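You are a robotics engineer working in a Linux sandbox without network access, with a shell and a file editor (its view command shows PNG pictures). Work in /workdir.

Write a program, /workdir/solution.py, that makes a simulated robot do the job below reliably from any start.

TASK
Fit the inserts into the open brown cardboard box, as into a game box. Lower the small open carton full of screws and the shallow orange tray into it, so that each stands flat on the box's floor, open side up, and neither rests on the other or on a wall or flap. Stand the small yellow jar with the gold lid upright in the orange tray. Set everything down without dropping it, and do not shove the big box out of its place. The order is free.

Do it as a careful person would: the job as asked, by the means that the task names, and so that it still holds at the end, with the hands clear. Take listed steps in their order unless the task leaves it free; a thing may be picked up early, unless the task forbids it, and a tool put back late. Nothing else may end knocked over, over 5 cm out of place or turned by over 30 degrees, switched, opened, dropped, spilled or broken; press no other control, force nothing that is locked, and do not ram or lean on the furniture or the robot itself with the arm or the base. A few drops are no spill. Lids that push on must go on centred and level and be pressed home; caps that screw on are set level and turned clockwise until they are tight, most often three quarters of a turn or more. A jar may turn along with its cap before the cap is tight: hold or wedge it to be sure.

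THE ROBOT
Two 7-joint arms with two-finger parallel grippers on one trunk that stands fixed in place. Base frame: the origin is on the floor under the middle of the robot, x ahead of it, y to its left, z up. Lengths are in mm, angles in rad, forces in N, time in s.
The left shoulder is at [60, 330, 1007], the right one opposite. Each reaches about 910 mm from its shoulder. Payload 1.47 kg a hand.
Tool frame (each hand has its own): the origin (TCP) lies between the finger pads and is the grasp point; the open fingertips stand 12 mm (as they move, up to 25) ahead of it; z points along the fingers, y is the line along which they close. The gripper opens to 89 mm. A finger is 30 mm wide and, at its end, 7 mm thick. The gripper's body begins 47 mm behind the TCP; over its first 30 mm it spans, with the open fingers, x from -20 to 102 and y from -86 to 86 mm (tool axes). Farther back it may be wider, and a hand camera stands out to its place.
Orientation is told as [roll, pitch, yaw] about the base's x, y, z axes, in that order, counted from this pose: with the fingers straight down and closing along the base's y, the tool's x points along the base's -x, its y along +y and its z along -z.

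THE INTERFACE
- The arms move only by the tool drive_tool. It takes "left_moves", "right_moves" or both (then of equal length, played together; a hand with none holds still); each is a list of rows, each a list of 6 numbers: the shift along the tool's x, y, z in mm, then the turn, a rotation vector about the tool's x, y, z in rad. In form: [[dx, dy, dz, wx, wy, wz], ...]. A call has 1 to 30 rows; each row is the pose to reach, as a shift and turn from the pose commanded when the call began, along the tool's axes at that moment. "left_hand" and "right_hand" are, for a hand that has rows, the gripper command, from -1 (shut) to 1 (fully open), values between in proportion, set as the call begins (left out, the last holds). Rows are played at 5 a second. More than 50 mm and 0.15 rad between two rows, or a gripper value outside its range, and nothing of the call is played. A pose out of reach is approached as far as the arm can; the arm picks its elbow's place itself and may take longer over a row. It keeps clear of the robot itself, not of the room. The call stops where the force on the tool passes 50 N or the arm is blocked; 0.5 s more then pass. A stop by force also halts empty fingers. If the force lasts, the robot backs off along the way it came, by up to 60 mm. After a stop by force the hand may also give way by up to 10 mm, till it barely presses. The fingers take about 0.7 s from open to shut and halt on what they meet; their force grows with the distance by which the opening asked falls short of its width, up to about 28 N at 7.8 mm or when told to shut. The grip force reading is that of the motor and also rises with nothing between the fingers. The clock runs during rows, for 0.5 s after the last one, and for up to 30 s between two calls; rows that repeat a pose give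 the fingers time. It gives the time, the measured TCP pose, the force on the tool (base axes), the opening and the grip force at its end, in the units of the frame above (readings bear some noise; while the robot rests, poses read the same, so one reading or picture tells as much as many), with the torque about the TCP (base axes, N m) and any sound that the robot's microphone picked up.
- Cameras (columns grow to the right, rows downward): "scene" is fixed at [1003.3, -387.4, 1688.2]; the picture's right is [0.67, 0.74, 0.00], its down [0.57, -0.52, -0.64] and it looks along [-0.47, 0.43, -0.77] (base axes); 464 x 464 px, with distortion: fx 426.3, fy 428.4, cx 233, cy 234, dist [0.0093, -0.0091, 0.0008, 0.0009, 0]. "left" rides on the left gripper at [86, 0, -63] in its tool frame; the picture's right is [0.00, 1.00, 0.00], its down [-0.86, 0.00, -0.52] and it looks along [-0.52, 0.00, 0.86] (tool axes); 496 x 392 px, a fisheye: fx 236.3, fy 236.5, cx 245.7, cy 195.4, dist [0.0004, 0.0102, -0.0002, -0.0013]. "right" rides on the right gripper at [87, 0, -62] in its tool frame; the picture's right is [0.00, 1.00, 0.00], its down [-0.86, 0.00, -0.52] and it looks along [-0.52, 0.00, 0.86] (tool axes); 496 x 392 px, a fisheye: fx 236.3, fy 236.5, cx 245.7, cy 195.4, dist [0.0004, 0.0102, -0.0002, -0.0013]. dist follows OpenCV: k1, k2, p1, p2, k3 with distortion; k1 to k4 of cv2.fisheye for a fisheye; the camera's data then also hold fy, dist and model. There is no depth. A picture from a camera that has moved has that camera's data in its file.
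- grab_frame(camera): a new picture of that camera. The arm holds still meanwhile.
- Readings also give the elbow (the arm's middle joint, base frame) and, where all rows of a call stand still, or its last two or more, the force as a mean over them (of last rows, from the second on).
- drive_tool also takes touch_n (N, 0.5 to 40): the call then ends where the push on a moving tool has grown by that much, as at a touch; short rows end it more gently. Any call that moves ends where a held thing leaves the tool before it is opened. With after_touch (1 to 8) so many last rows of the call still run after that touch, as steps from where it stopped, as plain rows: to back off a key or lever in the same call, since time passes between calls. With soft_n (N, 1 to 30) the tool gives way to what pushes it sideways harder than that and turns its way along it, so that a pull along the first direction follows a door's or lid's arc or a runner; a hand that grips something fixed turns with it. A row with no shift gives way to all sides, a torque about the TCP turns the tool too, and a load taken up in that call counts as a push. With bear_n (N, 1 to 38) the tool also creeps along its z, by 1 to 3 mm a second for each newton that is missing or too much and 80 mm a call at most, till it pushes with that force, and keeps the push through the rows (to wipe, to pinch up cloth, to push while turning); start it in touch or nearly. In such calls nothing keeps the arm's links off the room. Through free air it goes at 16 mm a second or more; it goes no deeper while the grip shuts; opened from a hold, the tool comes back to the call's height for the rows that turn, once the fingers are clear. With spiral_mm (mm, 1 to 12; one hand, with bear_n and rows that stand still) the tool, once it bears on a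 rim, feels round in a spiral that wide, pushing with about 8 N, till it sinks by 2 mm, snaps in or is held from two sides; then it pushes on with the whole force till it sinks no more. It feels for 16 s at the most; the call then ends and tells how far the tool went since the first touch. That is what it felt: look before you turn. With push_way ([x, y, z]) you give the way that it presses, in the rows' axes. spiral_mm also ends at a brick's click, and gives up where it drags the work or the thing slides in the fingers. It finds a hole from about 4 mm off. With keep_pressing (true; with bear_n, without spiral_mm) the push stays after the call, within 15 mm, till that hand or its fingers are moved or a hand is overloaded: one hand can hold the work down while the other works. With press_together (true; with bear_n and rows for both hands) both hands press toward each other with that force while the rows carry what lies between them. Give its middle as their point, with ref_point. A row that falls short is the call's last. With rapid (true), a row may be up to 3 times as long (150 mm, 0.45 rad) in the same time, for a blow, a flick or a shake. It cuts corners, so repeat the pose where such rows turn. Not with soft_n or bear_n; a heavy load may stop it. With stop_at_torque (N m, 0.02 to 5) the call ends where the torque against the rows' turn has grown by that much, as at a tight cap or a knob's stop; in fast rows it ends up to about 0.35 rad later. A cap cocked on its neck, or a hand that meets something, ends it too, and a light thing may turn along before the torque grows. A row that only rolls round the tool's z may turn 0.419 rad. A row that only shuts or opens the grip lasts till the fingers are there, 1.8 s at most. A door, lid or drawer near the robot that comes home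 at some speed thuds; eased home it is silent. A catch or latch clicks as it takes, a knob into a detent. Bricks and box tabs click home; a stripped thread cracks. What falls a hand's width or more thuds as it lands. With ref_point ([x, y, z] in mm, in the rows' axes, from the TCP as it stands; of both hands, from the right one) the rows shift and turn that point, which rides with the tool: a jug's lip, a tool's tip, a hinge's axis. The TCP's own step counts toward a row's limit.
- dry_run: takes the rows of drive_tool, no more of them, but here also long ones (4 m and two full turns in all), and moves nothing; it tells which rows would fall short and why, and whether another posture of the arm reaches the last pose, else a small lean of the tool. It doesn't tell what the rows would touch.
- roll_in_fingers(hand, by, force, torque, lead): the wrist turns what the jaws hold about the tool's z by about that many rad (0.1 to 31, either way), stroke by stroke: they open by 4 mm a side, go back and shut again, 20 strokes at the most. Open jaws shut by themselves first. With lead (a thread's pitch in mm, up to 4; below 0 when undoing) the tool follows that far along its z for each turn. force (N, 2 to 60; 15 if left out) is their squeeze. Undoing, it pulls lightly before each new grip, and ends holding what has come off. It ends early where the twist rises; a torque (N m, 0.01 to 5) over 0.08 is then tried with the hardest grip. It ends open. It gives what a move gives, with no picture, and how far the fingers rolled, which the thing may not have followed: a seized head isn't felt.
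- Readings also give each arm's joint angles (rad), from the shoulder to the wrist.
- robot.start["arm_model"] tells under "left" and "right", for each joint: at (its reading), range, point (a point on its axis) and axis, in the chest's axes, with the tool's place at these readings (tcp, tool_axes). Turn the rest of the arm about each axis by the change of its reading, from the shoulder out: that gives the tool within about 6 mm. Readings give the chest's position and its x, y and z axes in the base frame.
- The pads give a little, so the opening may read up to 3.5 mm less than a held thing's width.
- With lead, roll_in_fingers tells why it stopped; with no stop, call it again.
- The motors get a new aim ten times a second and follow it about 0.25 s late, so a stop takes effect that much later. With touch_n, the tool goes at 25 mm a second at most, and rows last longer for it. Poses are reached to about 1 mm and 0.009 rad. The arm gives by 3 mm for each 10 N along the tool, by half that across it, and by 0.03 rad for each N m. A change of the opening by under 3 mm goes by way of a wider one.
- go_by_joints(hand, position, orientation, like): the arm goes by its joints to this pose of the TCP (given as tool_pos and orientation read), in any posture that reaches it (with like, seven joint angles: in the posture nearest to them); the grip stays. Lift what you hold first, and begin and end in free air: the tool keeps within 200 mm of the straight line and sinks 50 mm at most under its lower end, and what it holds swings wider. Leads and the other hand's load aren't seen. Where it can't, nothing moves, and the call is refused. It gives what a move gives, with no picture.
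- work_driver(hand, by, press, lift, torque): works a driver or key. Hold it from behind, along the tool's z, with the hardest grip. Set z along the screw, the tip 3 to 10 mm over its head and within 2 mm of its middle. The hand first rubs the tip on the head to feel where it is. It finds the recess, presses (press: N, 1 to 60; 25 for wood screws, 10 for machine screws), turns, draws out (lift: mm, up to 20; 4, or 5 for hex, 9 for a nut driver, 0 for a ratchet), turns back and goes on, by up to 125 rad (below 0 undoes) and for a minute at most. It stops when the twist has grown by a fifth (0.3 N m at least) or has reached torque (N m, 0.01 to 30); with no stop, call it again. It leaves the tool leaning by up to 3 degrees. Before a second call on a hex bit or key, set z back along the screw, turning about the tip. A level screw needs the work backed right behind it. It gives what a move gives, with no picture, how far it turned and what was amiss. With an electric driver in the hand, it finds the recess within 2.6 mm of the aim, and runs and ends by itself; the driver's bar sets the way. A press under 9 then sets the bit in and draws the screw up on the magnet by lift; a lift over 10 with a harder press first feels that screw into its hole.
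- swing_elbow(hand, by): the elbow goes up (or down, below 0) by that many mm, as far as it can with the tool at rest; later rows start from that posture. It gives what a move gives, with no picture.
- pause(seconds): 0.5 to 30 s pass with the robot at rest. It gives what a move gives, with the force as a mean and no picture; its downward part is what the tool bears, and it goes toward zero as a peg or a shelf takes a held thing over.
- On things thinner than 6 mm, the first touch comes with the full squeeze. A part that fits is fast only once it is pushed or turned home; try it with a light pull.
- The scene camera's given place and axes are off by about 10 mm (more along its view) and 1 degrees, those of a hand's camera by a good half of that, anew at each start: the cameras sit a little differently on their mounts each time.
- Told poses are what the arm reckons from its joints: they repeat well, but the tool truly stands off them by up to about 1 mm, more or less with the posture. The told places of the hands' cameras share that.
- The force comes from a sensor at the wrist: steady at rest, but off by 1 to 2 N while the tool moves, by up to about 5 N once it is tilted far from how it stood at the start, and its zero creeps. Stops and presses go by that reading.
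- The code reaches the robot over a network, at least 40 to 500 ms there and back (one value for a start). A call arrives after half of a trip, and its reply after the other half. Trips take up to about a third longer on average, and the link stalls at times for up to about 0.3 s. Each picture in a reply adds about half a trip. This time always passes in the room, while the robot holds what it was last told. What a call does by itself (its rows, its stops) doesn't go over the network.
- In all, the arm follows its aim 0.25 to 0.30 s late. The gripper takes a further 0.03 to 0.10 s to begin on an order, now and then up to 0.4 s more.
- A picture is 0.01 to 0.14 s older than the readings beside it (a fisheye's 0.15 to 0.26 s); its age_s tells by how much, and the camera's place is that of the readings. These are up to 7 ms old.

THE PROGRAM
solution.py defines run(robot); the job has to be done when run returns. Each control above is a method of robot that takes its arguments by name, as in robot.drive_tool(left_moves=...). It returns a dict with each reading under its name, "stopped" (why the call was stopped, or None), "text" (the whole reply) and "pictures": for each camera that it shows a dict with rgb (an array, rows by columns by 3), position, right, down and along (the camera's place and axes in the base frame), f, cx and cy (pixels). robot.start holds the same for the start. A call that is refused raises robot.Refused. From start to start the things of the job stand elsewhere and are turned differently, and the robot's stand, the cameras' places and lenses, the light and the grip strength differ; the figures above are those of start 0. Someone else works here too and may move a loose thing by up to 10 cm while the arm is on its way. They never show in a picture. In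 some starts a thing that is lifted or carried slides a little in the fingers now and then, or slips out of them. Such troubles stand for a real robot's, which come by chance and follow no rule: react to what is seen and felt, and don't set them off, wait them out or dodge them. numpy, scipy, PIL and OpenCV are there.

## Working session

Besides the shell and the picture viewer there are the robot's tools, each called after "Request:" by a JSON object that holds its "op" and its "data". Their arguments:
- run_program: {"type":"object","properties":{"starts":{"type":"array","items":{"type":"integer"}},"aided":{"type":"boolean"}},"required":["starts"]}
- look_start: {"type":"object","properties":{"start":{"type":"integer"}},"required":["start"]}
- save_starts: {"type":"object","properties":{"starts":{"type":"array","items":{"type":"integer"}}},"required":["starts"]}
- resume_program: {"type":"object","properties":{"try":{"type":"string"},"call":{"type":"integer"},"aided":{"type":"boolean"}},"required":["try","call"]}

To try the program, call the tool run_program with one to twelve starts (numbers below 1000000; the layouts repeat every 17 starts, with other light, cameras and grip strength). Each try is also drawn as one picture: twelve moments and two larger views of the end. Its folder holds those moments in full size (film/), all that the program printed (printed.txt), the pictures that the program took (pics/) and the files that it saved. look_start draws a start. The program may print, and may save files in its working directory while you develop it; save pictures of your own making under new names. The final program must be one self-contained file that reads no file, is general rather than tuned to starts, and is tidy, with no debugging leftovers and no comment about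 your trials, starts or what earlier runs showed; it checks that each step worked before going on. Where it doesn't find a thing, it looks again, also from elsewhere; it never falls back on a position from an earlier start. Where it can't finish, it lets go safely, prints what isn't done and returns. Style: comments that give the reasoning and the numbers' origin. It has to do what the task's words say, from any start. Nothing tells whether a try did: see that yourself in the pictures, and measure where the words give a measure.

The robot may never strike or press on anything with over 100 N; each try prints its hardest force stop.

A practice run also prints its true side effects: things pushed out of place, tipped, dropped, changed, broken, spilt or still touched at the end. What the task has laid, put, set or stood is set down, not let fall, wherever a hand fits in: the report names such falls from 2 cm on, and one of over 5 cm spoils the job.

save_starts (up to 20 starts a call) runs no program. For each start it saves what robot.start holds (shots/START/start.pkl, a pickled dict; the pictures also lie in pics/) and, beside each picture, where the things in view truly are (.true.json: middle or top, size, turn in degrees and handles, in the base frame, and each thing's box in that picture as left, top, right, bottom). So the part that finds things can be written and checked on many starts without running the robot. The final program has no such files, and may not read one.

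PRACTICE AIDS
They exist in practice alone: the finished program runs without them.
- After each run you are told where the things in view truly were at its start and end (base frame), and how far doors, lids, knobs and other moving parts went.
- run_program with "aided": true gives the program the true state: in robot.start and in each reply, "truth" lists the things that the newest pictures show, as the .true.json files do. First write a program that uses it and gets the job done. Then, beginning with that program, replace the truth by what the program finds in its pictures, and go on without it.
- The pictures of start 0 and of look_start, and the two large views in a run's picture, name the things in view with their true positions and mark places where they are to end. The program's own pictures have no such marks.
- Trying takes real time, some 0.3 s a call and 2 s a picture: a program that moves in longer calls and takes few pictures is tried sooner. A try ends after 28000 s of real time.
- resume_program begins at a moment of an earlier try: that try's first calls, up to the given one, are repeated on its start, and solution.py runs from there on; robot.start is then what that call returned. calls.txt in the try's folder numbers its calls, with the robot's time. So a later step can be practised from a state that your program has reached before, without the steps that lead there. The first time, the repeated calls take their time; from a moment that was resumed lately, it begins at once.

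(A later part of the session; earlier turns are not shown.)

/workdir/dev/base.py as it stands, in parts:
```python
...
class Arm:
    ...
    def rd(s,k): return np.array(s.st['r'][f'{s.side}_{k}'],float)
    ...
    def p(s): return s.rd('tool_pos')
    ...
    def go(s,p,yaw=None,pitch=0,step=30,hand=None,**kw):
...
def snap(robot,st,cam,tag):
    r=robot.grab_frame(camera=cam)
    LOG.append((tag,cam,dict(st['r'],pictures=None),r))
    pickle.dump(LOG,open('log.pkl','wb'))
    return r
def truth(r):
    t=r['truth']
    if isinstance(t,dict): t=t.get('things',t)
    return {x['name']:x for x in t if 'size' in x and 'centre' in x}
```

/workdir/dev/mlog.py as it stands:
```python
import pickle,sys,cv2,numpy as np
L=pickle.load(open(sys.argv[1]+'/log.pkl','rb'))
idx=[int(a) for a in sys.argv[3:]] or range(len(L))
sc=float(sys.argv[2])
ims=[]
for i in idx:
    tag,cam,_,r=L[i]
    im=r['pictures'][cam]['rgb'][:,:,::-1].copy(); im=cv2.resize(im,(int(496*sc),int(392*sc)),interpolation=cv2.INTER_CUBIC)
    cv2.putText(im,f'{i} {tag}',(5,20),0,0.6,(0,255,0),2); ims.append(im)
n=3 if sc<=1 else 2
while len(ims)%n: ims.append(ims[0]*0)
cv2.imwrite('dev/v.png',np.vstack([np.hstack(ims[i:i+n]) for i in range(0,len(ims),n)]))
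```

View /workdir/dev/v.png

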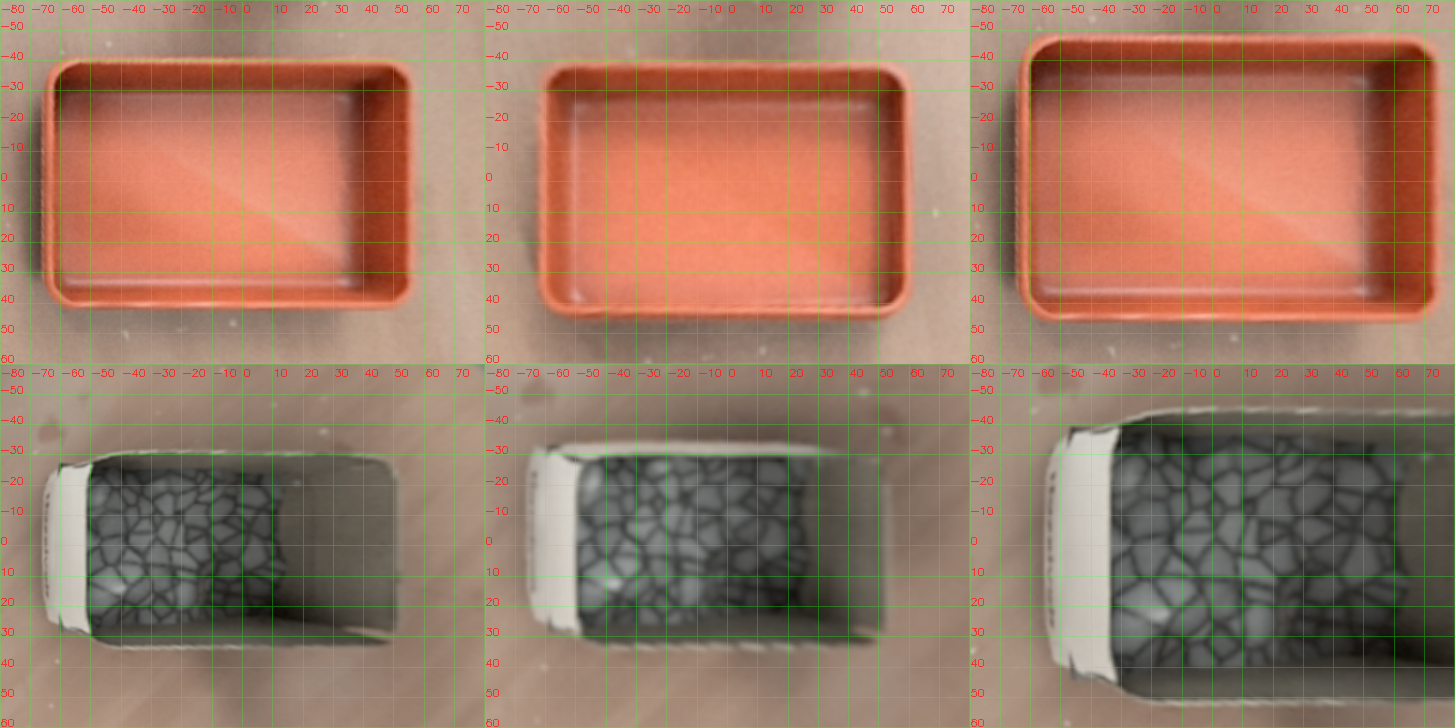

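```bash
cd /workdir; cat > dev/opt.py <<'E'
import numpy as np
from scipy.optimize import minimize
np.set_printoptions(precision=1,suppress=True,linewidth=160)
def rot(a): return np.array([[np.cos(a),-np.sin(a)],[np.sin(a),np.cos(a)]])
def rect(x0,x1,y): return np.array([[x0,-y],[x1,-y],[x1,y],[x0,y]],float)
def grip(w):
    d=np.radians(40.2)-np.arcsin((35.465-(89-w)/2)/55); k=35+57*np.cos(np.radians(21.6)+d)
    return np.vstack([rect(77,114,13),rect(-58,-30,22),rect(-30,30,54),rect(-8,8,k),rect(-16,16,w/2+14)])
def wall(P): return np.r_[120.5-abs(P[:,0]),90.5-abs(P[:,1])]
def sep(A,B):
    best=-1e9
    for P,Q in((A,B),(B,A)):
        for i in range(4):
            e=P[(i+1)%4]-P[i]; n=np.array([e[1],-e[0]])/np.linalg.norm(e)
            best=max(best,((Q-P[i])@n).min())
    return best
def cl(x,mode,cm):
    tc,ta,cc,ca,ox,ot=x[:2],x[2]/57.3,x[3:5],x[5]/57.3,x[6],x[7]
    T=rect(-61,61,41)@rot(ta).T+tc; C=rect(-56,56,36)@rot(ca).T+cc
    if cm==0: GC=(grip(80)+[ox,0])@rot(ca).T+cc
    else: GC=(grip(15)+[ox,34*cm])@rot(ca).T+cc
    if mode<2: GT=(grip(15)+[ot,41*(1-2*mode)])@rot(ta).T+tc
    else: GT=(grip(15)+[ot,61*(1-2*(mode-2))])@rot(ta+np.pi/2).T+tc
    return [wall(T),wall(C),wall(GC),wall(GT),[sep(T,C)]]
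rng=np.random.default_rng(0)
for cm in (0,1):
  for mode in range(4):
    R=[]
    for k in range(40):
        x=np.r_[rng.uniform(-60,-30),rng.uniform(-30,30),rng.uniform(0,360),rng.uniform(30,60),rng.uniform(-30,30),rng.uniform(0,360),0,0,0]
        r=minimize(lambda x:-x[8],x,constraints={'type':'ineq','fun':lambda x:np.concatenate(cl(x,mode,cm))-x[8]},bounds=[(None,None)]*6+[(-4,4),(-4,4),(None,None)],method='SLSQP')
        R.append((min(np.concatenate(cl(r.x,mode,cm))),r.x))
    R.sort(key=lambda a:-a[0]); last=None;n=0
    for s,x in R:
        if last is None or last-s>.2:
            print(cm,mode,round(s,1),x[:8]%np.array([1e9]*8) if 0 else x[:8],np.array([min(c) for c in cl(x,mode,cm)])); last=s;n+=1
            if n==3: break
E
time python3 dev/opt.py
```

```text
0 0 7.3 [-44.9  -8.2 304.4  40.3  16.6 304.4  -4.   -4. ] [7.3 7.3 7.3 7.3 7.3]
0 0 5.4 [-54.1 -44.1  -0.   42.2  18.6 304.4  -4.    3.5] [ 5.4  5.4  5.4 11.9  5.4]
0 0 4.5 [-66.7  25.  270.   41.8  14.1 304.9  -4.   -3. ] [4.5 9.9 5.1 4.5 6. ]
0 1 7.3 [-44.9   8.2  55.6  40.3 -16.6  55.6  -4.   -4. ] [7.3 7.3 7.3 7.3 7.3]
0 1 4.5 [-75.  -24.   90.   40.7  19.4 301.1  -4.   -4. ] [ 4.5  4.5  4.5  4.5 18.9]
0 1 3.4 [-43.6  18.8  34.4  50.5 -14.2 214.4  -4.    0. ] [ 3.4  3.4  3.4 14.   3.4]
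0 2 3.5 [-56.   33.  180.   44.2 -20.5  55.6  -4.    4. ] [3.5 3.5 3.5 3.5 3.5]
0 2 1.2 [-58.3  35.3 180.   52.8 -16.5 214.4  -4.    4. ] [1.2 1.2 1.2 1.2 1.2]
0 2 -0.6 [-60.1  37.1 180.   55.8 -26.5 136.4   4.    4. ] [-0.6 -0.6 -0.6 -0.6 -0.6]
0 3 3.5 [-56.  -33.  360.   44.2  20.5 304.4  -4.    4. ] [3.5 3.5 3.5 3.5 3.5]
0 3 1.2 [-58.3 -35.3 360.   52.8  16.5 145.6  -4.    4. ] [1.2 1.2 1.2 1.2 1.2]
0 3 -0.6 [-52.3  17.6 305.5  48.2 -24.5  55.6  -4.    4. ] [-0.6 -0.6 -0.6 -0.6 -0.6]
1 0 8.0 [-43.7  -9.  305.4  50.7   4.9 125.4  -4.   -4. ] [8. 8. 8. 8. 8.]
1 0 7.5 [-41.3 -10.5 313.5  48.4  17.6 133.5  -4.    0. ] [ 7.5  7.5  7.5 13.9  7.5]
1 0 6.3 [-53.2 -43.2  -0.   56.2  -3.2 117.9  -4.    4. ] [ 6.3  6.3  6.3 13.3  6.3]
1 1 9.0 [ 11.1 -40.5 180.   54.5  45.5 180.    2.3  -3.8] [ 9.   9.  10.3 21.4  9. ]
1 1 5.7 [-53.8  43.8 360.   43.3 -21.4  39.5  -4.    4. ] [ 5.7  5.7  5.7 12.7  5.7]
1 1 5.1 [-36.6 -18.4 148.3  48.8  25.3 148.3   0.   -4. ] [ 5.1  5.1 23.1  5.1  5.1]
1 2 4.5 [-41.   24.2 180.   67.4 -24.2  90.   -3.8  -3.8] [18.5 10.3  4.5  4.5 11.5]
1 2 3.9 [-55.6  32.6 180.   49.5 -22.3  42.4  -4.    4. ] [3.9 3.9 3.9 3.9 3.9]
1 2 3.5 [-45.8   1.  199.3  64.5 -10.  109.3  -4.   -4. ] [3.5 3.5 3.5 3.5 3.5]
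1 3 4.5 [-54.2 -27.1 360.   61.  -10.  113.   -0.8  -0.9] [5.3 4.5 4.5 4.5 4.5]
1 3 2.1 [-46.1  16.5 -44.2  53.6 -23.2 405.8  -4.    3.6] [2.1 2.1 2.1 7.8 2.1]
1 3 -0.8 [-52.3  30.3 270.   51.1  10.2 165.8   0.   -3.8] [-0.8  6.2  7.1 -0.8 -0.7]
real	0m16.860s
user	0m16.948s
sys	0m0.040s
```

```bash
cd /workdir; sed -i "s/^        print(s.side,'go'.*/        if kw or s.st.get('v'): print(s.side[0],'at',s.p,s.rd('orientation'),'F',s.rd('wrist_force'),'M',s.rd('moment'),'w',s.rd('grip_width'),s.rd('gripper_force'))/" dev/base.py
cat > dev/e2.py <<'E'
def tr(robot,st,cam='scene',tag='x'):
    r=snap(robot,st,cam,tag); t=r['truth']; T=truth(r)
    for x in t:
        if x['name']=='carton': T['in']=x
    return T
def run(robot):
    st={'r':robot.start}
    L,R=Arm(robot,'left',st),Arm(robot,'right',st)
    b=np.array([546,71,0.]); a=np.radians(85); u=np.array([np.cos(a),np.sin(a),0])
    yaw=a+np.pi   # camera toward +u
    L.go([450,150,1100],yaw,hand=0); L.go(b-25*u+[0,0,1100]); 
    def probe(z,d,name):
        nonlocal b,u
        s=L.p.copy()
        L.go(b+d*u+[0,0,z],step=4); p=L.p; F=L.rd('wrist_force'); L.go(s,step=10)
        T=tr(robot,st,'left'); x=T['in']; b=np.array([*x['top'][:2],0.]); 
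        a=np.radians(x['yaw']); u=np.array([np.cos(a),np.sin(a),0])
        print(name,'z',z,'box',b,x['yaw'],'extent',round(120.5-abs((p-b)@u),1),'F',F)
    L.go(b-25*u+[0,0,890]); probe(890,-90,'back')
    L.go(b-25*u+[0,0,890]); probe(890,22,'cam')
    L.go(b-25*u+[0,0,920]); probe(920,-95,'back')
    L.go(b-25*u+[0,0,935]); probe(935,30,'cam')
    L.go(b-25*u+[0,0,1100]); L.go(b+[0,0,1100],np.pi+a-np.pi/2); v=np.array([u[1],-u[0],0])
    L.go(b-27*v+[0,0,1100]); b0=b.copy(); b=b-27*v
    L.go(b+[0,0,940]); 
    for w,d in ((0,78),(80,-46)):
        L.grip(w); probe(940,d,f'side {w}'); b=b-27*v; L.go(b+[0,0,940])
    L.go(b+[0,0,1100])
    T=truth(robot.start); st['v']=1
    c=np.array(T['box of wood screws']['centre']); t=np.array(T['orange sponge dish']['centre']); j=np.array(T['small wax jar']['centre'])
    L.go([600,400,1100],np.radians(225),hand=89); L.go([*c[:2],960]); L.go([*c[:2],890],step=10); L.grip(0); snap(robot,st,'left','c held'); L.go([*c[:2],960],step=10); print(robot.pause(seconds=1)['left_wrist_force'])
    print(tr(robot,st,'left','c held')['box of wood screws'])
    L.go([*c[:2],880],step=4,touch_n=3); L.grip(80); L.go([*c[:2],960]); L.grip(0); L.go([*c[:2],880],step=4,touch_n=3); L.go([*c[:2],960]);
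    a=np.radians(170); n=np.array([-np.sin(a),np.cos(a),0]); g=t-40*n
    R.go([*g[:2],1000],a,hand=30); R.go([*g[:2],930]); R.go([*g[:2],860],step=3,touch_n=2); R.go([*g[:2],880],step=4); R.grip(0); snap(robot,st,'right','t held'); R.go([*g[:2],950],step=10)
    print(robot.pause(seconds=1)['right_wrist_force'],tr(robot,st,'right','t held')['orange sponge dish'])
    R.go([*g[:2],860],step=3,touch_n=2); R.grip(15); R.go([*g[:2],1000])
    R.go([*j[:2],1000],np.pi,hand=75); R.go([*j[:2],910],step=10); R.grip(0); R.go([*j[:2],960],step=10)
    T=tr(robot,st,'right','j held'); print(robot.pause(seconds=1)['right_wrist_force'],T['small wax jar'],T['wax jar lid'])
    R.go([*j[:2],890],step=3,touch_n=2); R.grip(60); R.go([*j[:2],1000])
E
cat dev/base.py dev/e2.py > solution.py
```

```text
(no output)
```

Request:
{"op": "run_program", "data": {"starts": [0], "aided": true}}

```text
start 0: the program ran to its end; ended at 151 s after 69 calls; force stops 0; side effects: none; picture: runs/003_start0/film.png
truly, at the start (base frame, mm): box of wood screws middle [675.0, 423.0, 876.0], turned -135.0 degrees; orange sponge dish middle [605.0, -302.0, 861.0], turned 170.0 degrees; small wax jar middle [550.0, -410.0, 885.0], turned -90.0 degrees; orange sponge dish top [605.0, -302.0, 853.0], turned 170.0 degrees; open cardboard box middle [549.0, 73.0, 930.0], turned 85.0 degrees; wax jar lid middle [550.0, -410.0, 918.0], turned -90.0 degrees; brass hub cover middle [755.0, -10.0, 877.0], turned -89.0 degrees
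truly, at the end (base frame, mm): box of wood screws middle [675.0, 424.0, 876.0], turned -135.0 degrees; orange sponge dish middle [655.0, -349.0, 861.0], turned 170.0 degrees; small wax jar middle [550.0, -410.0, 885.0], turned -90.0 degrees; orange sponge dish top [655.0, -349.0, 853.0], turned 170.0 degrees; wax jar lid middle [550.0, -410.0, 918.0], turned -90.0 degrees; knurled brass nut middle [740.0, -420.0, 859.0], turned -90.0 degrees; brass hub cover middle [750.0, -505.0, 856.0], turned -90.0 degrees; nail middle [820.0, 160.0, 932.0], slid to 0.0 (shut 0.0, open 26.0); pine block middle [820.0, 160.0, 885.0], turned -94.0 degrees; lamp arm middle [758.0, -183.0, 862.0], turned -89.0 degrees; red wire's sleeve middle [866.0, -290.0, 854.0], slid to 0.0 (shut -45.0, open 45.0); solid wire splice middle [866.0, -290.0, 854.0], turned -82.0 degrees; phone middle [810.0, -628.0, 854.0], turned -115.0 degrees; blue wire's sleeve middle [911.0, -300.0, 854.0], slid to 0.0 (shut -45.0, open 45.0); solid wire splice middle [911.0, -300.0, 854.0], turned -95.0 degrees; open cardboard box middle [544.0, 46.0, 930.0], turned 85.0 degrees
truly, parts that move: red wire's sleeve slides from -45 (shut) to 45 (open) mm: 0 at the start, 0 to 0 on the way, 0 at the end; nail slides from 0 (shut) to 26 (open) mm: 0 at the start, 0 to 0 on the way, 0 at the end; blue wire's sleeve slides from -45 (shut) to 45 (open) mm: 0 at the start, 0 to 0 on the way, 0 at the end
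[-0.03 -0.04 -0.01] w 0.0 22.8
r at [ 612.5 -263.3 1000.6] [-2.000e-03  5.000e-03  2.965e+00] F [ 0.6 -0.4  0.1] M [ 0.07  0.09 -0.01] w 29.7 0.0
r at [ 611.  -262.2  929.1] [ 2.000e-03 -7.000e-03  2.969e+00] F [ 0.6 -0.2  0.1] M [ 0.04  0.09 -0.01] w 29.7 0.0
STOP stopped in row 21 (right hand): the force on the tool changed by as much as was asked; the commanded pose now lies on the row's line, as far along as the tool got
r at [ 611.4 -262.6  875. ] [ 0.    -0.005  2.969] F [0.5 0.1 0.8] M [0.01 0.11 0.  ] w 29.7 0.0
r at [ 612.3 -262.   880.3] [-2.000e-03  7.000e-03  2.969e+00] F [0.7 0.  0. ] M [ 0.02  0.11 -0.01] w 29.7 0.0
right grip 0 -> 0.0 22.6 F [ 0.6 -0.2 -0.1]
r at [ 612.  -262.7  949.7] [-2.000e-03  0.000e+00  2.969e+00] F [0.7 0.2 0.1] M [-0.01  0.1  -0.01] w 0.0 22.8
[0.8, 0.0, 0.2] {'name': 'orange sponge dish', 'centre': [655.0, -349.0, 861.0], 'size': [125.0, 85.0, 22.0], 'yaw': 170.0, 'tilt': 0, 'foot_top_z': [850.0, 872.0]}
STOP stopped in row 27 (right hand): the force on the tool changed by as much as was asked; the commanded pose now lies on the row's line, as far along as the tool got
r at [ 611.9 -262.9  874.4] [-2.000e-03 -2.000e-03  2.969e+00] F [0.2 0.  0.7] M [ 0.01  0.07 -0.01] w 0.0 22.7
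right grip 15 -> 14.7 0.0 F [1.4 1.  2.2]
r at [ 611.7 -262.4  999. ] [7.000e-03 2.000e-03 2.969e+00] F [ 0.7  0.  -0.1] M [ 0.01  0.1  -0.01] w 14.7 0.0
r at [ 550.4 -408.6 1000.3] [ 2.00e-03 -3.00e-03  3.14e+00] F [0.7 0.  0. ] M [ 0.    0.11 -0.01] w 74.8 0.1
r at [ 549.8 -410.6  909.5] [-0.005  0.     3.14 ] F [ 0.7 -0.2  0. ] M [ 0.04  0.11 -0.01] w 74.8 0.1
right grip 0 -> 44.4 28.0 F [0.7 0.  0.3]
r at [ 549.9 -410.1  960. ] [ 2.00e-03 -3.00e-03  3.14e+00] F [ 1.1 -0.2 -0.7] M [ 0.04  0.17 -0.01] w 44.4 28.3
[0.8, -0.3, -0.7] {'name': 'small wax jar', 'centre': [550.0, -410.0, 935.0], 'size': [44.0, 44.0, 70.0], 'yaw': -90.0, 'tilt': 0, 'foot_top_z': [900.0, 970.0]} {'name': 'wax jar lid', 'centre': [550.0, -410.0, 968.0], 'size': [45.0, 45.0, 11.0], 'yaw': -90.0, 'tilt': 0, 'foot_top_z': [962.0, 974.0]}
STOP stopped in row 19 (right hand): the force on the tool changed by as much as was asked; the commanded pose now lies on the row's line, as far along as the tool got
r at [ 549.8 -410.2  909.7] [-4.00e-03  2.00e-03  3.14e+00] F [ 1.  -0.4  0.1] M [0.03 0.14 0.  ] w 44.4 27.7
right grip 60 -> 59.6 0.2 F [ 0.8 -0.2  0. ]
r at [ 550.5 -409.3 1000.1] [ 2.000e-03  0.000e+00 -3.142e+00] F [ 0.9  0.1 -0.2] M [ 0.02  0.13 -0.01] w 59.6 0.1
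```

```bash
cd /workdir; head -c 3300 runs/003_start0/printed.txt | cut -c1-190; python3 dev/mlog.py runs/003_start0 1 1 5 6 7 9 
```

```text
back z 890 box [545.  49.   0.] 85.0 extent 53.2 F [-0.3  0.4 -0.1]
cam z 890 box [545.  59.   0.] 85.0 extent 108.2 F [-0.2 -0.4 -0.3]
back z 920 box [543.  30.   0.] 85.0 extent 53.6 F [-0.4  0.6  0. ]
cam z 935 box [544.  41.   0.] 85.0 extent 101.6 F [-0.2 -1.   1.2]
left grip 0 -> 0.0 20.2 F [-0.3  0.1  0. ]
side 0 z 940 box [543.  51.   0.] 84.0 extent 52.6 F [-0.1 -0.5  0. ]
left grip 80 -> 80.1 0.1 F [-0.2  0.   0. ]
side 80 z 940 box [541.  44.   0.] 85.0 extent 81.8 F [-0.2  0.8  0. ]
l at [ 600.   400.  1100.4] [ 0.000e+00 -2.000e-03 -2.358e+00] F [-0.1 -0.3  0.1] M [ 0.05 -0.01  0.  ] w 88.9 0.0
l at [674.8 423.6 960.1] [-2.00e-03 -2.00e-03 -2.36e+00] F [-0.1  0.2 -0.2] M [-0.03 -0.02  0.  ] w 88.9 0.1
l at [675.3 422.4 890.1] [-2.00e-03  0.00e+00 -2.36e+00] F [-0.2  0.1  0.2] M [-0.01 -0.03  0.  ] w 88.9 0.1
left grip 0 -> 71.9 28.1 F [-0.6 -0.8  0.2]
l at [675.7 422.8 959.9] [ 0.    0.   -2.36] F [-0.3  0.2 -5.7] M [-0.03 -0.03  0.  ] w 71.9 27.7
[-0.3, 0.2, -5.5]
{'name': 'box of wood screws', 'centre': [675.0, 424.0, 945.0], 'size': [112.0, 72.0, 52.0], 'yaw': -135.0, 'tilt': 0, 'foot_top_z': [919.0, 971.0]}
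STOP stopped in row 20 (left hand): the force on the tool changed by as much as was asked; the commanded pose now lies on the row's line, as far along as the tool got
l at [676.1 423.7 890.6] [ 0.    0.   -2.36] F [-0.2  0.1 -4.5] M [-0.02 -0.05 -0.01] w 71.9 28.0
left grip 80 -> 79.6 0.1 F [-0.2  0.3  0.2]
l at [675.2 422.6 959.3] [ 0.    0.   -2.36] F [-0.2  0.2 -0.3] M [-0.03 -0.03  0.01] w 79.6 0.1
left grip 0 -> 0.0 22.9 F [-0.1  0.1  0.1]
l at [674.5 422.8 879.8] [ 0.     0.    -2.359] F [-0.3  0.1  0. ] M [-0.01 -0.05  0.01] w 0.0 23.3
l at [675.  422.9 960.1] [ 2.000e-03  2.000e-03 -2.359e+00] F [-0.3  0.2 -0.4] M [-0.03 -0.04 -0.01] w 0.0 22.8
r at [ 612.5 -263.3 1000.6] [-2.000e-03  5.000e-03  2.965e+00] F [ 0.6 -0.4  0.1] M [ 0.07  0.09 -0.01] w 29.7 0.0
r at [ 611.  -262.2  929.1] [ 2.000e-03 -7.000e-03  2.969e+00] F [ 0.6 -0.2  0.1] M [ 0.04  0.09 -0.01] w 29.7 0.0
STOP stopped in row 21 (right hand): the force on the tool changed by as much as was asked; the commanded pose now lies on the row's line, as far along as the tool got
r at [ 611.4 -262.6  875. ] [ 0.    -0.005  2.969] F [0.5 0.1 0.8] M [0.01 0.11 0.  ] w 29.7 0.0
r at [ 612.3 -262.   880.3] [-2.000e-03  7.000e-03  2.969e+00] F [0.7 0.  0. ] M [ 0.02  0.11 -0.01] w 29.7 0.0
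right grip 0 -> 0.0 22.6 F [ 0.6 -0.2 -0.1]
r at [ 612.  -262.7  949.7] [-2.000e-03  0.000e+00  2.969e+00] F [0.7 0.2 0.1] M [-0.01  0.1  -0.01] w 0.0 22.8
[0.8, 0.0, 0.2] {'name': 'orange sponge dish', 'centre': [655.0, -349.0, 861.0], 'size': [125.0, 85.0, 22.0], 'yaw': 170.0, 'tilt': 0, 'foot_top_z': [850.0, 872.0]}
STOP stopped in row 27 (right hand): the force on the tool changed by as much as was asked; the commanded pose now lies on the row's line, as far along as the tool got
r at [ 611.9 -262.9  874.4] [-2.000e-03 -2.000e-03  2.969e+00] F [0.2 0.  0.7] M [ 0.01  0.07 -0.01] w 0.0 22.7
right grip 15 -> 14.7 0.0 F [1.4 1.  2.2]
r at [ 611.7 -262.4  999. ] [7.000e-03 2.000e-03 2.969e+00] F [ 0.7  0.  -0.1] M [ 0.01  0.1  -0.01] w 14.7 0.0
r at [ 550.4 -408.6 1000.3] [ 2.00e-03 -3.00e-03  3.14e+00] F [0.7 0.  0. ] M [ 0.    0.11 -0.01] w 74.8 0.1
r at [ 549.8 -410.6  909.5
```

View /workdir/dev/v.png

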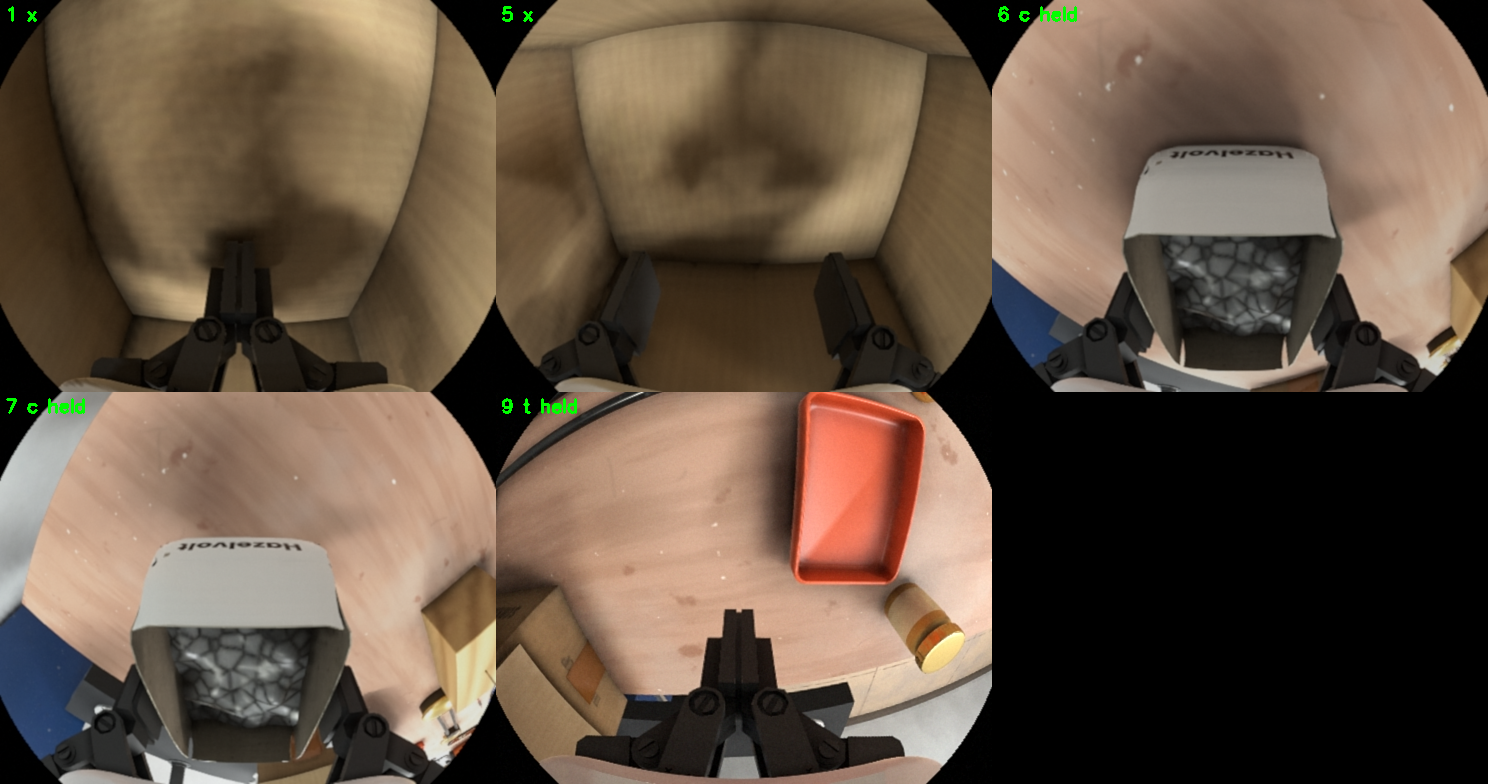

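```bash
cd /workdir; cat > dev/a1.py <<'E'
import numpy as np, pickle
from scipy.spatial.transform import Rotation as Rot
DOWN=np.diag([-1.,1,-1]); UP=np.array([0,0,1.])
def Rz(a): return Rot.from_euler('z',a).as_matrix()
def wrap(a): return (a+np.pi)%(2*np.pi)-np.pi
def xy(a): return np.array([np.cos(a),np.sin(a),0.])
LOG=[]
class Lost(Exception): pass
class Arm:
    def __init__(s,robot,side,st):
        s.robot,s.side,s.st=robot,side,st
        s.sh=np.array([60.,330 if side=='left' else -330,1007]); s.hold=False
    def rd(s,k): return np.array(s.st['r'][f'{s.side}_{k}'],float)
    @property
    def p(s): return s.rd('tool_pos')
    @property
    def R(s): return Rot.from_euler('xyz',s.rd('orientation')).as_matrix()@DOWN
    @property
    def yaw(s): y=s.R[:,1]; return np.arctan2(-y[0],y[1])
    def az(s,p): return np.arctan2(p[1]-s.sh[1],p[0]-s.sh[0])
    def rad(s,p): return np.hypot(*(p-s.sh)[:2])
    def lean(s,p):
        for a in np.arange(0,.7,.01):
            c=np.array([s.rad(p)-247*np.sin(a)-76*np.cos(a),p[2]-s.sh[2]+247*np.cos(a)-76*np.sin(a)])
            if np.hypot(*c)<638: break
        return a
    def ori(s,p,yaw): return Rot.from_rotvec(-s.lean(p)*xy(s.az(p)+np.pi/2)).as_matrix()@Rz(yaw)@DOWN
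    def play(s,poses,hand=None,**kw):
        for i in range(0,len(poses),30):
            p0,R0=s.p,s.R
            rows=[[*(R0.T@(p-p0)).tolist(),*Rot.from_matrix(R0.T@R).as_rotvec().tolist()] for p,R in poses[i:i+30]]
            a={f'{s.side}_moves':rows}
            if hand is not None: a[f'{s.side}_hand']=float(np.clip(hand/89*2-1,-1,1))
            r=s.robot.drive_tool(**a,**kw); s.st['r']=r
            if r['stopped']:
                if 'as much as' not in r['stopped']: print('STOP',r['time'],r['stopped'],s.p,s.rd('grip_width'))
                break
        if not r['stopped']:
            e=np.linalg.norm(s.p-poses[-1][0]); er=Rot.from_matrix(s.R.T@poses[-1][1]).magnitude()
            if e>4 or er>.03: print('SHORT',s.side,poses[-1][0].round(),round(e),round(er,2),s.rd('joint angles'))
        s.st['elb']=min(s.st.get('elb',1e9),s.rd('elbow')[2])
        if s.hold and s.rd('grip_width')<s.hold-2: raise Lost()
        return r['stopped']
    def go(s,p,yaw=None,step=40,hand=None,**kw):
        p=np.array(p,float);p0,y0=s.p,s.yaw
        if yaw is None: yaw=y0
        a0,a1=s.az(p0),s.az(p)
        r0=(y0-a0)%(2*np.pi); r1=(yaw-a1)%(2*np.pi)
        q=s.rd('joint angles')[6]*(1 if s.side=='left' else -1)+np.pi
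        r0=q+wrap(r0-q)
        if abs(wrap(yaw-y0))<.1: r1=r0+wrap(r1-r0)
        dy=r1-r0+a1-a0
        n=int(max(np.linalg.norm(p-p0)/step*1.1,abs(dy)/0.12))+2
        t=np.arange(1,n+2).clip(0,n)/n
        poses=[]
        for k in t:
            c=s.sh+xy(a0+(a1-a0)*k)*(s.rad(p0)+(s.rad(p)-s.rad(p0))*k); c[2]=p0[2]+(p[2]-p0[2])*k
            poses.append((c,s.ori(c,y0+dy*k)))
        return s.play(poses,hand,**kw)
    def grip(s,w,n=4):
        s.hold=False; s.play([(s.p,s.R)]*n,w)
        if w==0: s.hold=float(s.rd('grip_width'))
    def snap(s,tag,cam=None):
        cam=cam or s.side
        r=s.robot.grab_frame(camera=cam)
        LOG.append((tag,cam,dict(s.st['r'],pictures=None,truth=None),r))
        T=truth(r)
        for n,x in T.items():
            o=s.st['T'].get(n)
            if o is not None and not s.hold and np.linalg.norm(o[0]-x[0])>8 and 'done' not in tag: print('MOVED',n,tag,s.st['r']['time'],o[0],x[0],round(np.degrees(x[1]-o[1])),'hand',s.p)
        s.st['T'].update(T)
        return s.st['T']
NAMES={'box of wood screws':'carton','orange sponge dish':'tray','small wax jar':'jar','open cardboard box':'box'}
def truth(r):
    T={}
    for x in r['truth']:
        if x['name'] in NAMES and 'centre' in x and 'yaw' in x:
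            c=np.array(x['centre']); a=np.radians(x['yaw'])
            if x['name']=='open cardboard box': c=c+Rz(a)@[-2.3,2.8,0]*(1 if np.sin(a)>0 else 1)*0+np.array([-3,-2,0])*np.sign(np.sin(a))
            T[NAMES[x['name']]]=(c,a,x.get('tilt'))
    return T
def boxd(T,p):
    q=Rz(T['box'][1]).T@(p-T['box'][0]); return np.hypot(max(abs(q[0])-144,0),max(abs(q[1])-114,0))
def job(A,name):
    T=A.st['T']; c=T[name][0]
    A.go([*A.p[:2],max(1080,A.p[2])])
    def plan():
        c,a,_=T[name]; C=[]
        for k in ((0,np.pi) if name!='jar' else np.arange(0,6.2,.5)):
            y=(a if name!='jar' else 0)+k; R=Rz(y)@DOWN
            g=c-R@({'tray':[9,41,0],'carton':[2.5,0,0],'jar':[0,0,0]}[name]); g[2]={'tray':881,'carton':888,'jar':908}[name]
            rel=abs(wrap(y-A.az(g)))
            cl=min(boxd(T,g+R@q) for q in ([108,0,0],[-54,0,0],[0,60,0],[0,-60,0]))
            C.append((min(cl,30)+3*rel-100*(rel<.4),g,y))
        return max(C,key=lambda x:x[0])[1:]
    g,y=plan(); A.go([*g[:2],1080],y,hand=89); A.snap(name+' look'); 
    for i in range(3):
        g,y=plan()
        if np.hypot(*(A.p-g)[:2])>20 or abs(wrap(y-A.yaw))>.2: A.go([*A.p[:2],1080]); A.go([*g[:2],1080],y)
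        A.go(g+70*UP,y,hand={'tray':30,'carton':89,'jar':70}[name]); A.snap(name+' hover')
        if np.linalg.norm(plan()[0]-g)<4: break
    if A.go(g,y,step=10,touch_n=3): print('touch on pick',A.p,g)
    A.grip(0); w=A.hold; A.go(g+20*UP,step=8); A.snap(name+' lifted')
    def rel(tag):
        c,a,t=T[name]; print(name,tag,'in hand',(A.R.T@(c-A.p)).round(1),'tilt',t,'w',A.rd('grip_width'),A.rd('gripper_force'),'F',A.rd('wrist_force'),'t',A.st['r']['time'])
    rel('lifted')
    A.go([*g[:2],1080],step=25)
    b,a,_=T['box']; a=np.pi/2+wrap(2*(a-np.pi/2))/2; u=xy(a); v=xy(a-np.pi/2)
    s={'tray':b-21*u-27*v,'carton':b+29*u-27*v,'jar':b-54*u}[name]; y=a+np.pi/2 if name!='jar' else a+np.pi
    A.go([*s[:2],1080],y,step=25); A.snap(name+' over'); rel('over')
    A.go([*s[:2],1000],y,step=15);  A.snap(name+' mid'); rel('mid')
    st=A.go([*s[:2],g[2]-5],y,step=10,touch_n=3); print('down',A.p[2]-g[2],A.rd('wrist_force'))
    A.snap(name+' down'); rel('down')
    A.grip({'tray':16,'carton':79,'jar':55}[name]); A.go([*s[:2],1080],step=20); A.go([*(b-0*v)[:2],1120],hand=89); A.snap(name+' done')
    c,a2,t=T[name]; print(name,'placed',round((c-b)@u),round((c-b)@v),c[2],t,'box moved',T['box'][0]-b,'elbow',A.st['elb'])
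def run(robot):
    st={'r':robot.start,'T':truth(robot.start)}
    L,R=Arm(robot,'left',st),Arm(robot,'right',st)
    try:
        for A,s in ((L,1),(R,-1)):
            A.go([*A.p[:2],1200]); A.snap('fingers')
            A.go([480,s*330,1220],np.pi-s*.9*0+s*np.pi/2,hand=0); A.snap('survey')
        L.snap('scene','scene')
        for A,name in ((R,'tray'),(L,'carton'),(R,'jar')):
            for k in range(3):
                try: job(A,name); break
                except Lost:
                    A.hold=False; print('LOST',name,A.p,st['r']['time']); A.snap('lost done'); A.go([*A.p[:2],1150],hand=89); A.snap('lost done'); A.snap('lost done','scene'); print(st['T'][name])
                    if st['T'][name][2]>10 or boxd(st['T'],st['T'][name][0])<1: break
            A.go([*A.p[:2],1150]); A.go([400,A.sh[1]*1.2,1150],A.az(np.array([400,A.sh[1]*1.2,0]))+np.pi)
    finally:
        pickle.dump(LOG,open('log.pkl','wb'))
E
cp dev/a1.py solution.py
```

```text
(no output)
```

Request:
{"op": "run_program", "data": {"starts": [1,3], "aided": true}}

```text
start 1: the program ran to its end; ended at 144 s after 77 calls; force stops 0; side effects: none; picture: runs/004_start1/film.png
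truly, at the start (base frame, mm): box of wood screws middle [707.0, 536.0, 876.0], turned -23.0 degrees; carton top [551.0, 109.0, 856.0], turned 99.0 degrees; orange sponge dish middle [521.0, -222.0, 861.0], turned 35.0 degrees; small wax jar middle [550.0, -360.0, 885.0], turned -90.0 degrees; orange sponge dish top [521.0, -222.0, 853.0], turned 35.0 degrees; open cardboard box middle [553.0, 111.0, 930.0], turned 99.0 degrees; wax jar lid middle [550.0, -360.0, 918.0], turned -90.0 degrees
truly, at the end (base frame, mm): box of wood screws middle [521.0, 134.0, 882.0], turned 9.0 degrees; carton top [551.0, 109.0, 856.0], turned 99.0 degrees; orange sponge dish middle [543.0, 44.0, 867.0], turned 9.0 degrees; small wax jar middle [560.0, 54.0, 895.0], turned 18.0 degrees; orange sponge dish top [543.0, 44.0, 859.0], turned 9.0 degrees; open cardboard box middle [554.0, 111.0, 930.0], turned 99.0 degrees; wax jar lid middle [560.0, 54.0, 928.0], turned 18.0 degrees; knurled brass nut middle [740.0, -370.0, 859.0], turned -90.0 degrees
truly, parts that move: red wire's sleeve slides from -45 (shut) to 45 (open) mm: 0 at the start, 0 to 0 on the way, 0 at the end; blue wire's sleeve slides from -45 (shut) to 45 (open) mm: 0 at the start, 0 to 0 on the way, 0 at the end; nail slides from 0 (shut) to 26 (open) mm: 0 at the start, 0 to 0 on the way, 0 at the end
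tray lifted in hand [ 9.1 41.9 18.6] tilt 1 w 2.9 24.8 F [ 0.2  0.5 -0.2] t 38.4
tray over in hand [ 9.5 41.5 18.6] tilt 0 w 2.9 24.3 F [-0.3  0.1  0.1] t 44.8
tray mid in hand [ 9.3 41.4 19.4] tilt 1 w 2.9 24.8 F [ 0.2  0.4 -0.3] t 47.2
down 5.7000000000000455 [-0.1  0.   0.7]
tray down in hand [ 9.1 41.7 18.8] tilt 0 w 2.9 25.3 F [-0.1  0.   0.7] t 52.9
tray placed -63 -17 867.0 0 box moved [0. 0. 0.] elbow 1211.1
carton lifted in hand [ 3.4  0.3 12. ] tilt 0 w 72.0 27.7 F [-0.2 -0.4 -5.1] t 79.7
carton over in hand [ 2.7  0.2 12.5] tilt 0 w 72.0 28.0 F [-0.1 -0.2 -5.2] t 87.6
carton mid in hand [ 2.4 -0.6 13.2] tilt 0 w 72.0 27.4 F [-0.1 -0.4 -5.1] t 90.0
down 6.899999999999977 [-0.1 -0.1 -4.9]
carton down in hand [ 2.7 -0.3 12.9] tilt 0 w 72.0 28.1 F [-0.1 -0.1 -4.9] t 95.4
carton placed 29 -25 882.0 0 box moved [1. 0. 0.] elbow 1163.9
jar lifted in hand [-0.3  0.5 23.2] tilt 1 w 43.9 27.7 F [ 0.2  0.4 -0.4] t 118.5
jar over in hand [-1.8  0.7 23.4] tilt 1 w 43.9 27.7 F [ 0.1  0.5 -0.4] t 125.9
jar mid in hand [-0.5  0.3 23.2] tilt 0 w 43.9 27.0 F [-0.2  0.8  0. ] t 128.3
down 10.399999999999977 [0.8 0.7 0.8]
jar down in hand [-0.6  0.6 23.4] tilt 1 w 43.9 27.7 F [0.8 0.7 0.8] t 132.7
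jar placed -56 0 895.0 0 box moved [0. 0. 0.] elbow 1163.9

start 3: the program ran to its end; ended at 156 s after 77 calls; force stops 0; side effects: none; picture: runs/004_start3/film.png
truly, at the start (base frame, mm): box of wood screws middle [241.0, 460.0, 876.0], turned 9.0 degrees; carton top [263.0, 43.0, 856.0], turned -97.0 degrees; orange sponge dish middle [298.0, -298.0, 861.0], turned -136.0 degrees; small wax jar middle [250.0, -410.0, 885.0], turned -90.0 degrees; orange sponge dish top [298.0, -298.0, 853.0], turned -136.0 degrees; open cardboard box middle [260.0, 41.0, 930.0], turned -97.0 degrees; brass hub cover middle [455.0, -10.0, 877.0], turned -89.0 degrees; nail middle [520.0, 160.0, 932.0], slid to 0.0 (shut 0.0, open 26.0); pine block middle [520.0, 160.0, 885.0], turned -94.0 degrees; wax jar lid middle [250.0, -410.0, 918.0], turned -90.0 degrees; lamp arm middle [458.0, -183.0, 862.0], turned -89.0 degrees; knurled brass nut middle [440.0, -420.0, 859.0], turned -90.0 degrees; cross screwdriver middle [640.0, 110.0, 865.0], turned -78.0 degrees; patched board middle [620.0, -100.0, 859.0], turned -84.0 degrees; brass hub cover middle [450.0, -505.0, 856.0], turned -90.0 degrees; solid wire splice middle [566.0, -290.0, 854.0], turned -82.0 degrees
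truly, at the end (base frame, mm): box of wood screws middle [242.0, 74.0, 882.0], turned -7.0 degrees; carton top [263.0, 43.0, 856.0], turned -97.0 degrees; orange sponge dish middle [237.0, -16.0, 867.0], turned 173.0 degrees; small wax jar middle [256.0, -11.0, 895.0], turned 29.0 degrees; orange sponge dish top [237.0, -16.0, 859.0], turned 173.0 degrees; knurled brass nut middle [440.0, -420.0, 859.0], turned -90.0 degrees; brass hub cover middle [450.0, -505.0, 856.0], turned -90.0 degrees; nail middle [520.0, 160.0, 932.0], slid to 0.0 (shut 0.0, open 26.0); red wire's sleeve middle [566.0, -290.0, 854.0], slid to 0.0 (shut -45.0, open 45.0); solid wire splice middle [566.0, -290.0, 854.0], turned -82.0 degrees; lamp arm middle [458.0, -183.0, 862.0], turned -89.0 degrees; pine block middle [520.0, 160.0, 885.0], turned -94.0 degrees; blue wire's sleeve middle [611.0, -300.0, 854.0], slid to 0.0 (shut -45.0, open 45.0); solid wire splice middle [611.0, -300.0, 854.0], turned -95.0 degrees; washer middle [640.0, -410.0, 851.0], turned -90.0 degrees; phone middle [510.0, -628.0, 854.0], turned -115.0 degrees
truly, parts that move: nail slides from 0 (shut) to 26 (open) mm: 0 at the start, 0 to 0 on the way, 0 at the end; red wire's sleeve slides from -45 (shut) to 45 (open) mm: 0 at the start, 0 to 0 on the way, 0 at the end; blue wire's sleeve slides from -45 (shut) to 45 (open) mm: 0 at the start, 0 to 0 on the way, 0 at the end; top left small parts cabinet drawer slides from 0 (shut) to 109 (open) mm: 0 at the start, 0 to 0 on the way, 0 at the end
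tray lifted in hand [ 9.  40.7 20.1] tilt 1 w 2.8 24.5 F [ 0.3  0.2 -0.8] t 42.1
tray over in hand [ 8.5 40.9 20.3] tilt 0 w 2.8 24.8 F [ 0.1  0.2 -0.4] t 49.2
tray mid in hand [ 8.7 40.9 20. ] tilt 1 w 2.8 25.2 F [ 0.3  0.  -0.4] t 51.9
down 6.399999999999977 [0.1 0.3 0.9]
tray down in hand [ 8.8 40.8 20.3] tilt 0 w 2.8 24.7 F [0.1 0.3 0.9] t 57.9
tray placed -62 -19 867.0 0 box moved [0. 0. 0.] elbow 1181.0
carton lifted in hand [ 3.1 -0.1 12.7] tilt 1 w 72.0 27.5 F [-0.1  0.2 -5.4] t 85.7
carton over in hand [ 3.3 -0.2 13. ] tilt 0 w 72.0 27.6 F [-0.3  0.3 -5.5] t 93.5
carton mid in hand [ 3.3 -0.4 11.9] tilt 0 w 72.0 28.2 F [-0.2  0.4 -5. ] t 96.2
down 6.7000000000000455 [-0.4  0.2 -4.6]
carton down in hand [ 2.4 -0.1 12.7] tilt 0 w 72.0 27.4 F [-0.4  0.2 -4.6] t 102.0
carton placed 28 -25 882.0 0 box moved [0. 0. 0.] elbow 1171.1
jar lifted in hand [-0.2 -0.7 22.6] tilt 1 w 44.0 28.1 F [ 0.   0.  -0.9] t 128.2
jar over in hand [ 0.   0.6 23.5] tilt 0 w 44.0 27.4 F [ 0.3 -0.4 -1.1] t 135.9
jar mid in hand [ 0.3 -0.5 23.3] tilt 0 w 44.0 28.1 F [ 0.1 -0.2 -0.9] t 138.6
down 10.100000000000023 [0.2 0.4 0.4]
jar down in hand [-0.6 -0.3 23.1] tilt 0 w 44.0 28.0 F [0.2 0.4 0.4] t 143.4
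jar placed -54 0 895.0 0 box moved [0. 0. 0.] elbow 1171.1
```

```bash
cd /workdir; python3 - <<'E'
s=open('dev/a1.py').read()
s=s.replace("c,a,t=T[name]; print(name,tag,'in hand'","c,a,t=T[name]\n        if t>2 or np.linalg.norm(A.R.T@(c-A.p)-{'tray':[9,41,19.5],'carton':[2.5,0,12.5],'jar':[0,0,23]}[name])>2.5: print(name,tag,'in hand'")
s=s.replace("; print('down',A.p[2]-g[2],A.rd('wrist_force'))","")
s=s.replace("c[2],t,'box moved',T['box'][0]-b,'elbow',A.st['elb'])","c[2],t,round(np.linalg.norm(T['box'][0]-b)),A.st['elb'])")
open('dev/a1.py','w').write(s)
E
cp dev/a1.py solution.py
```

```text
(no output)
```

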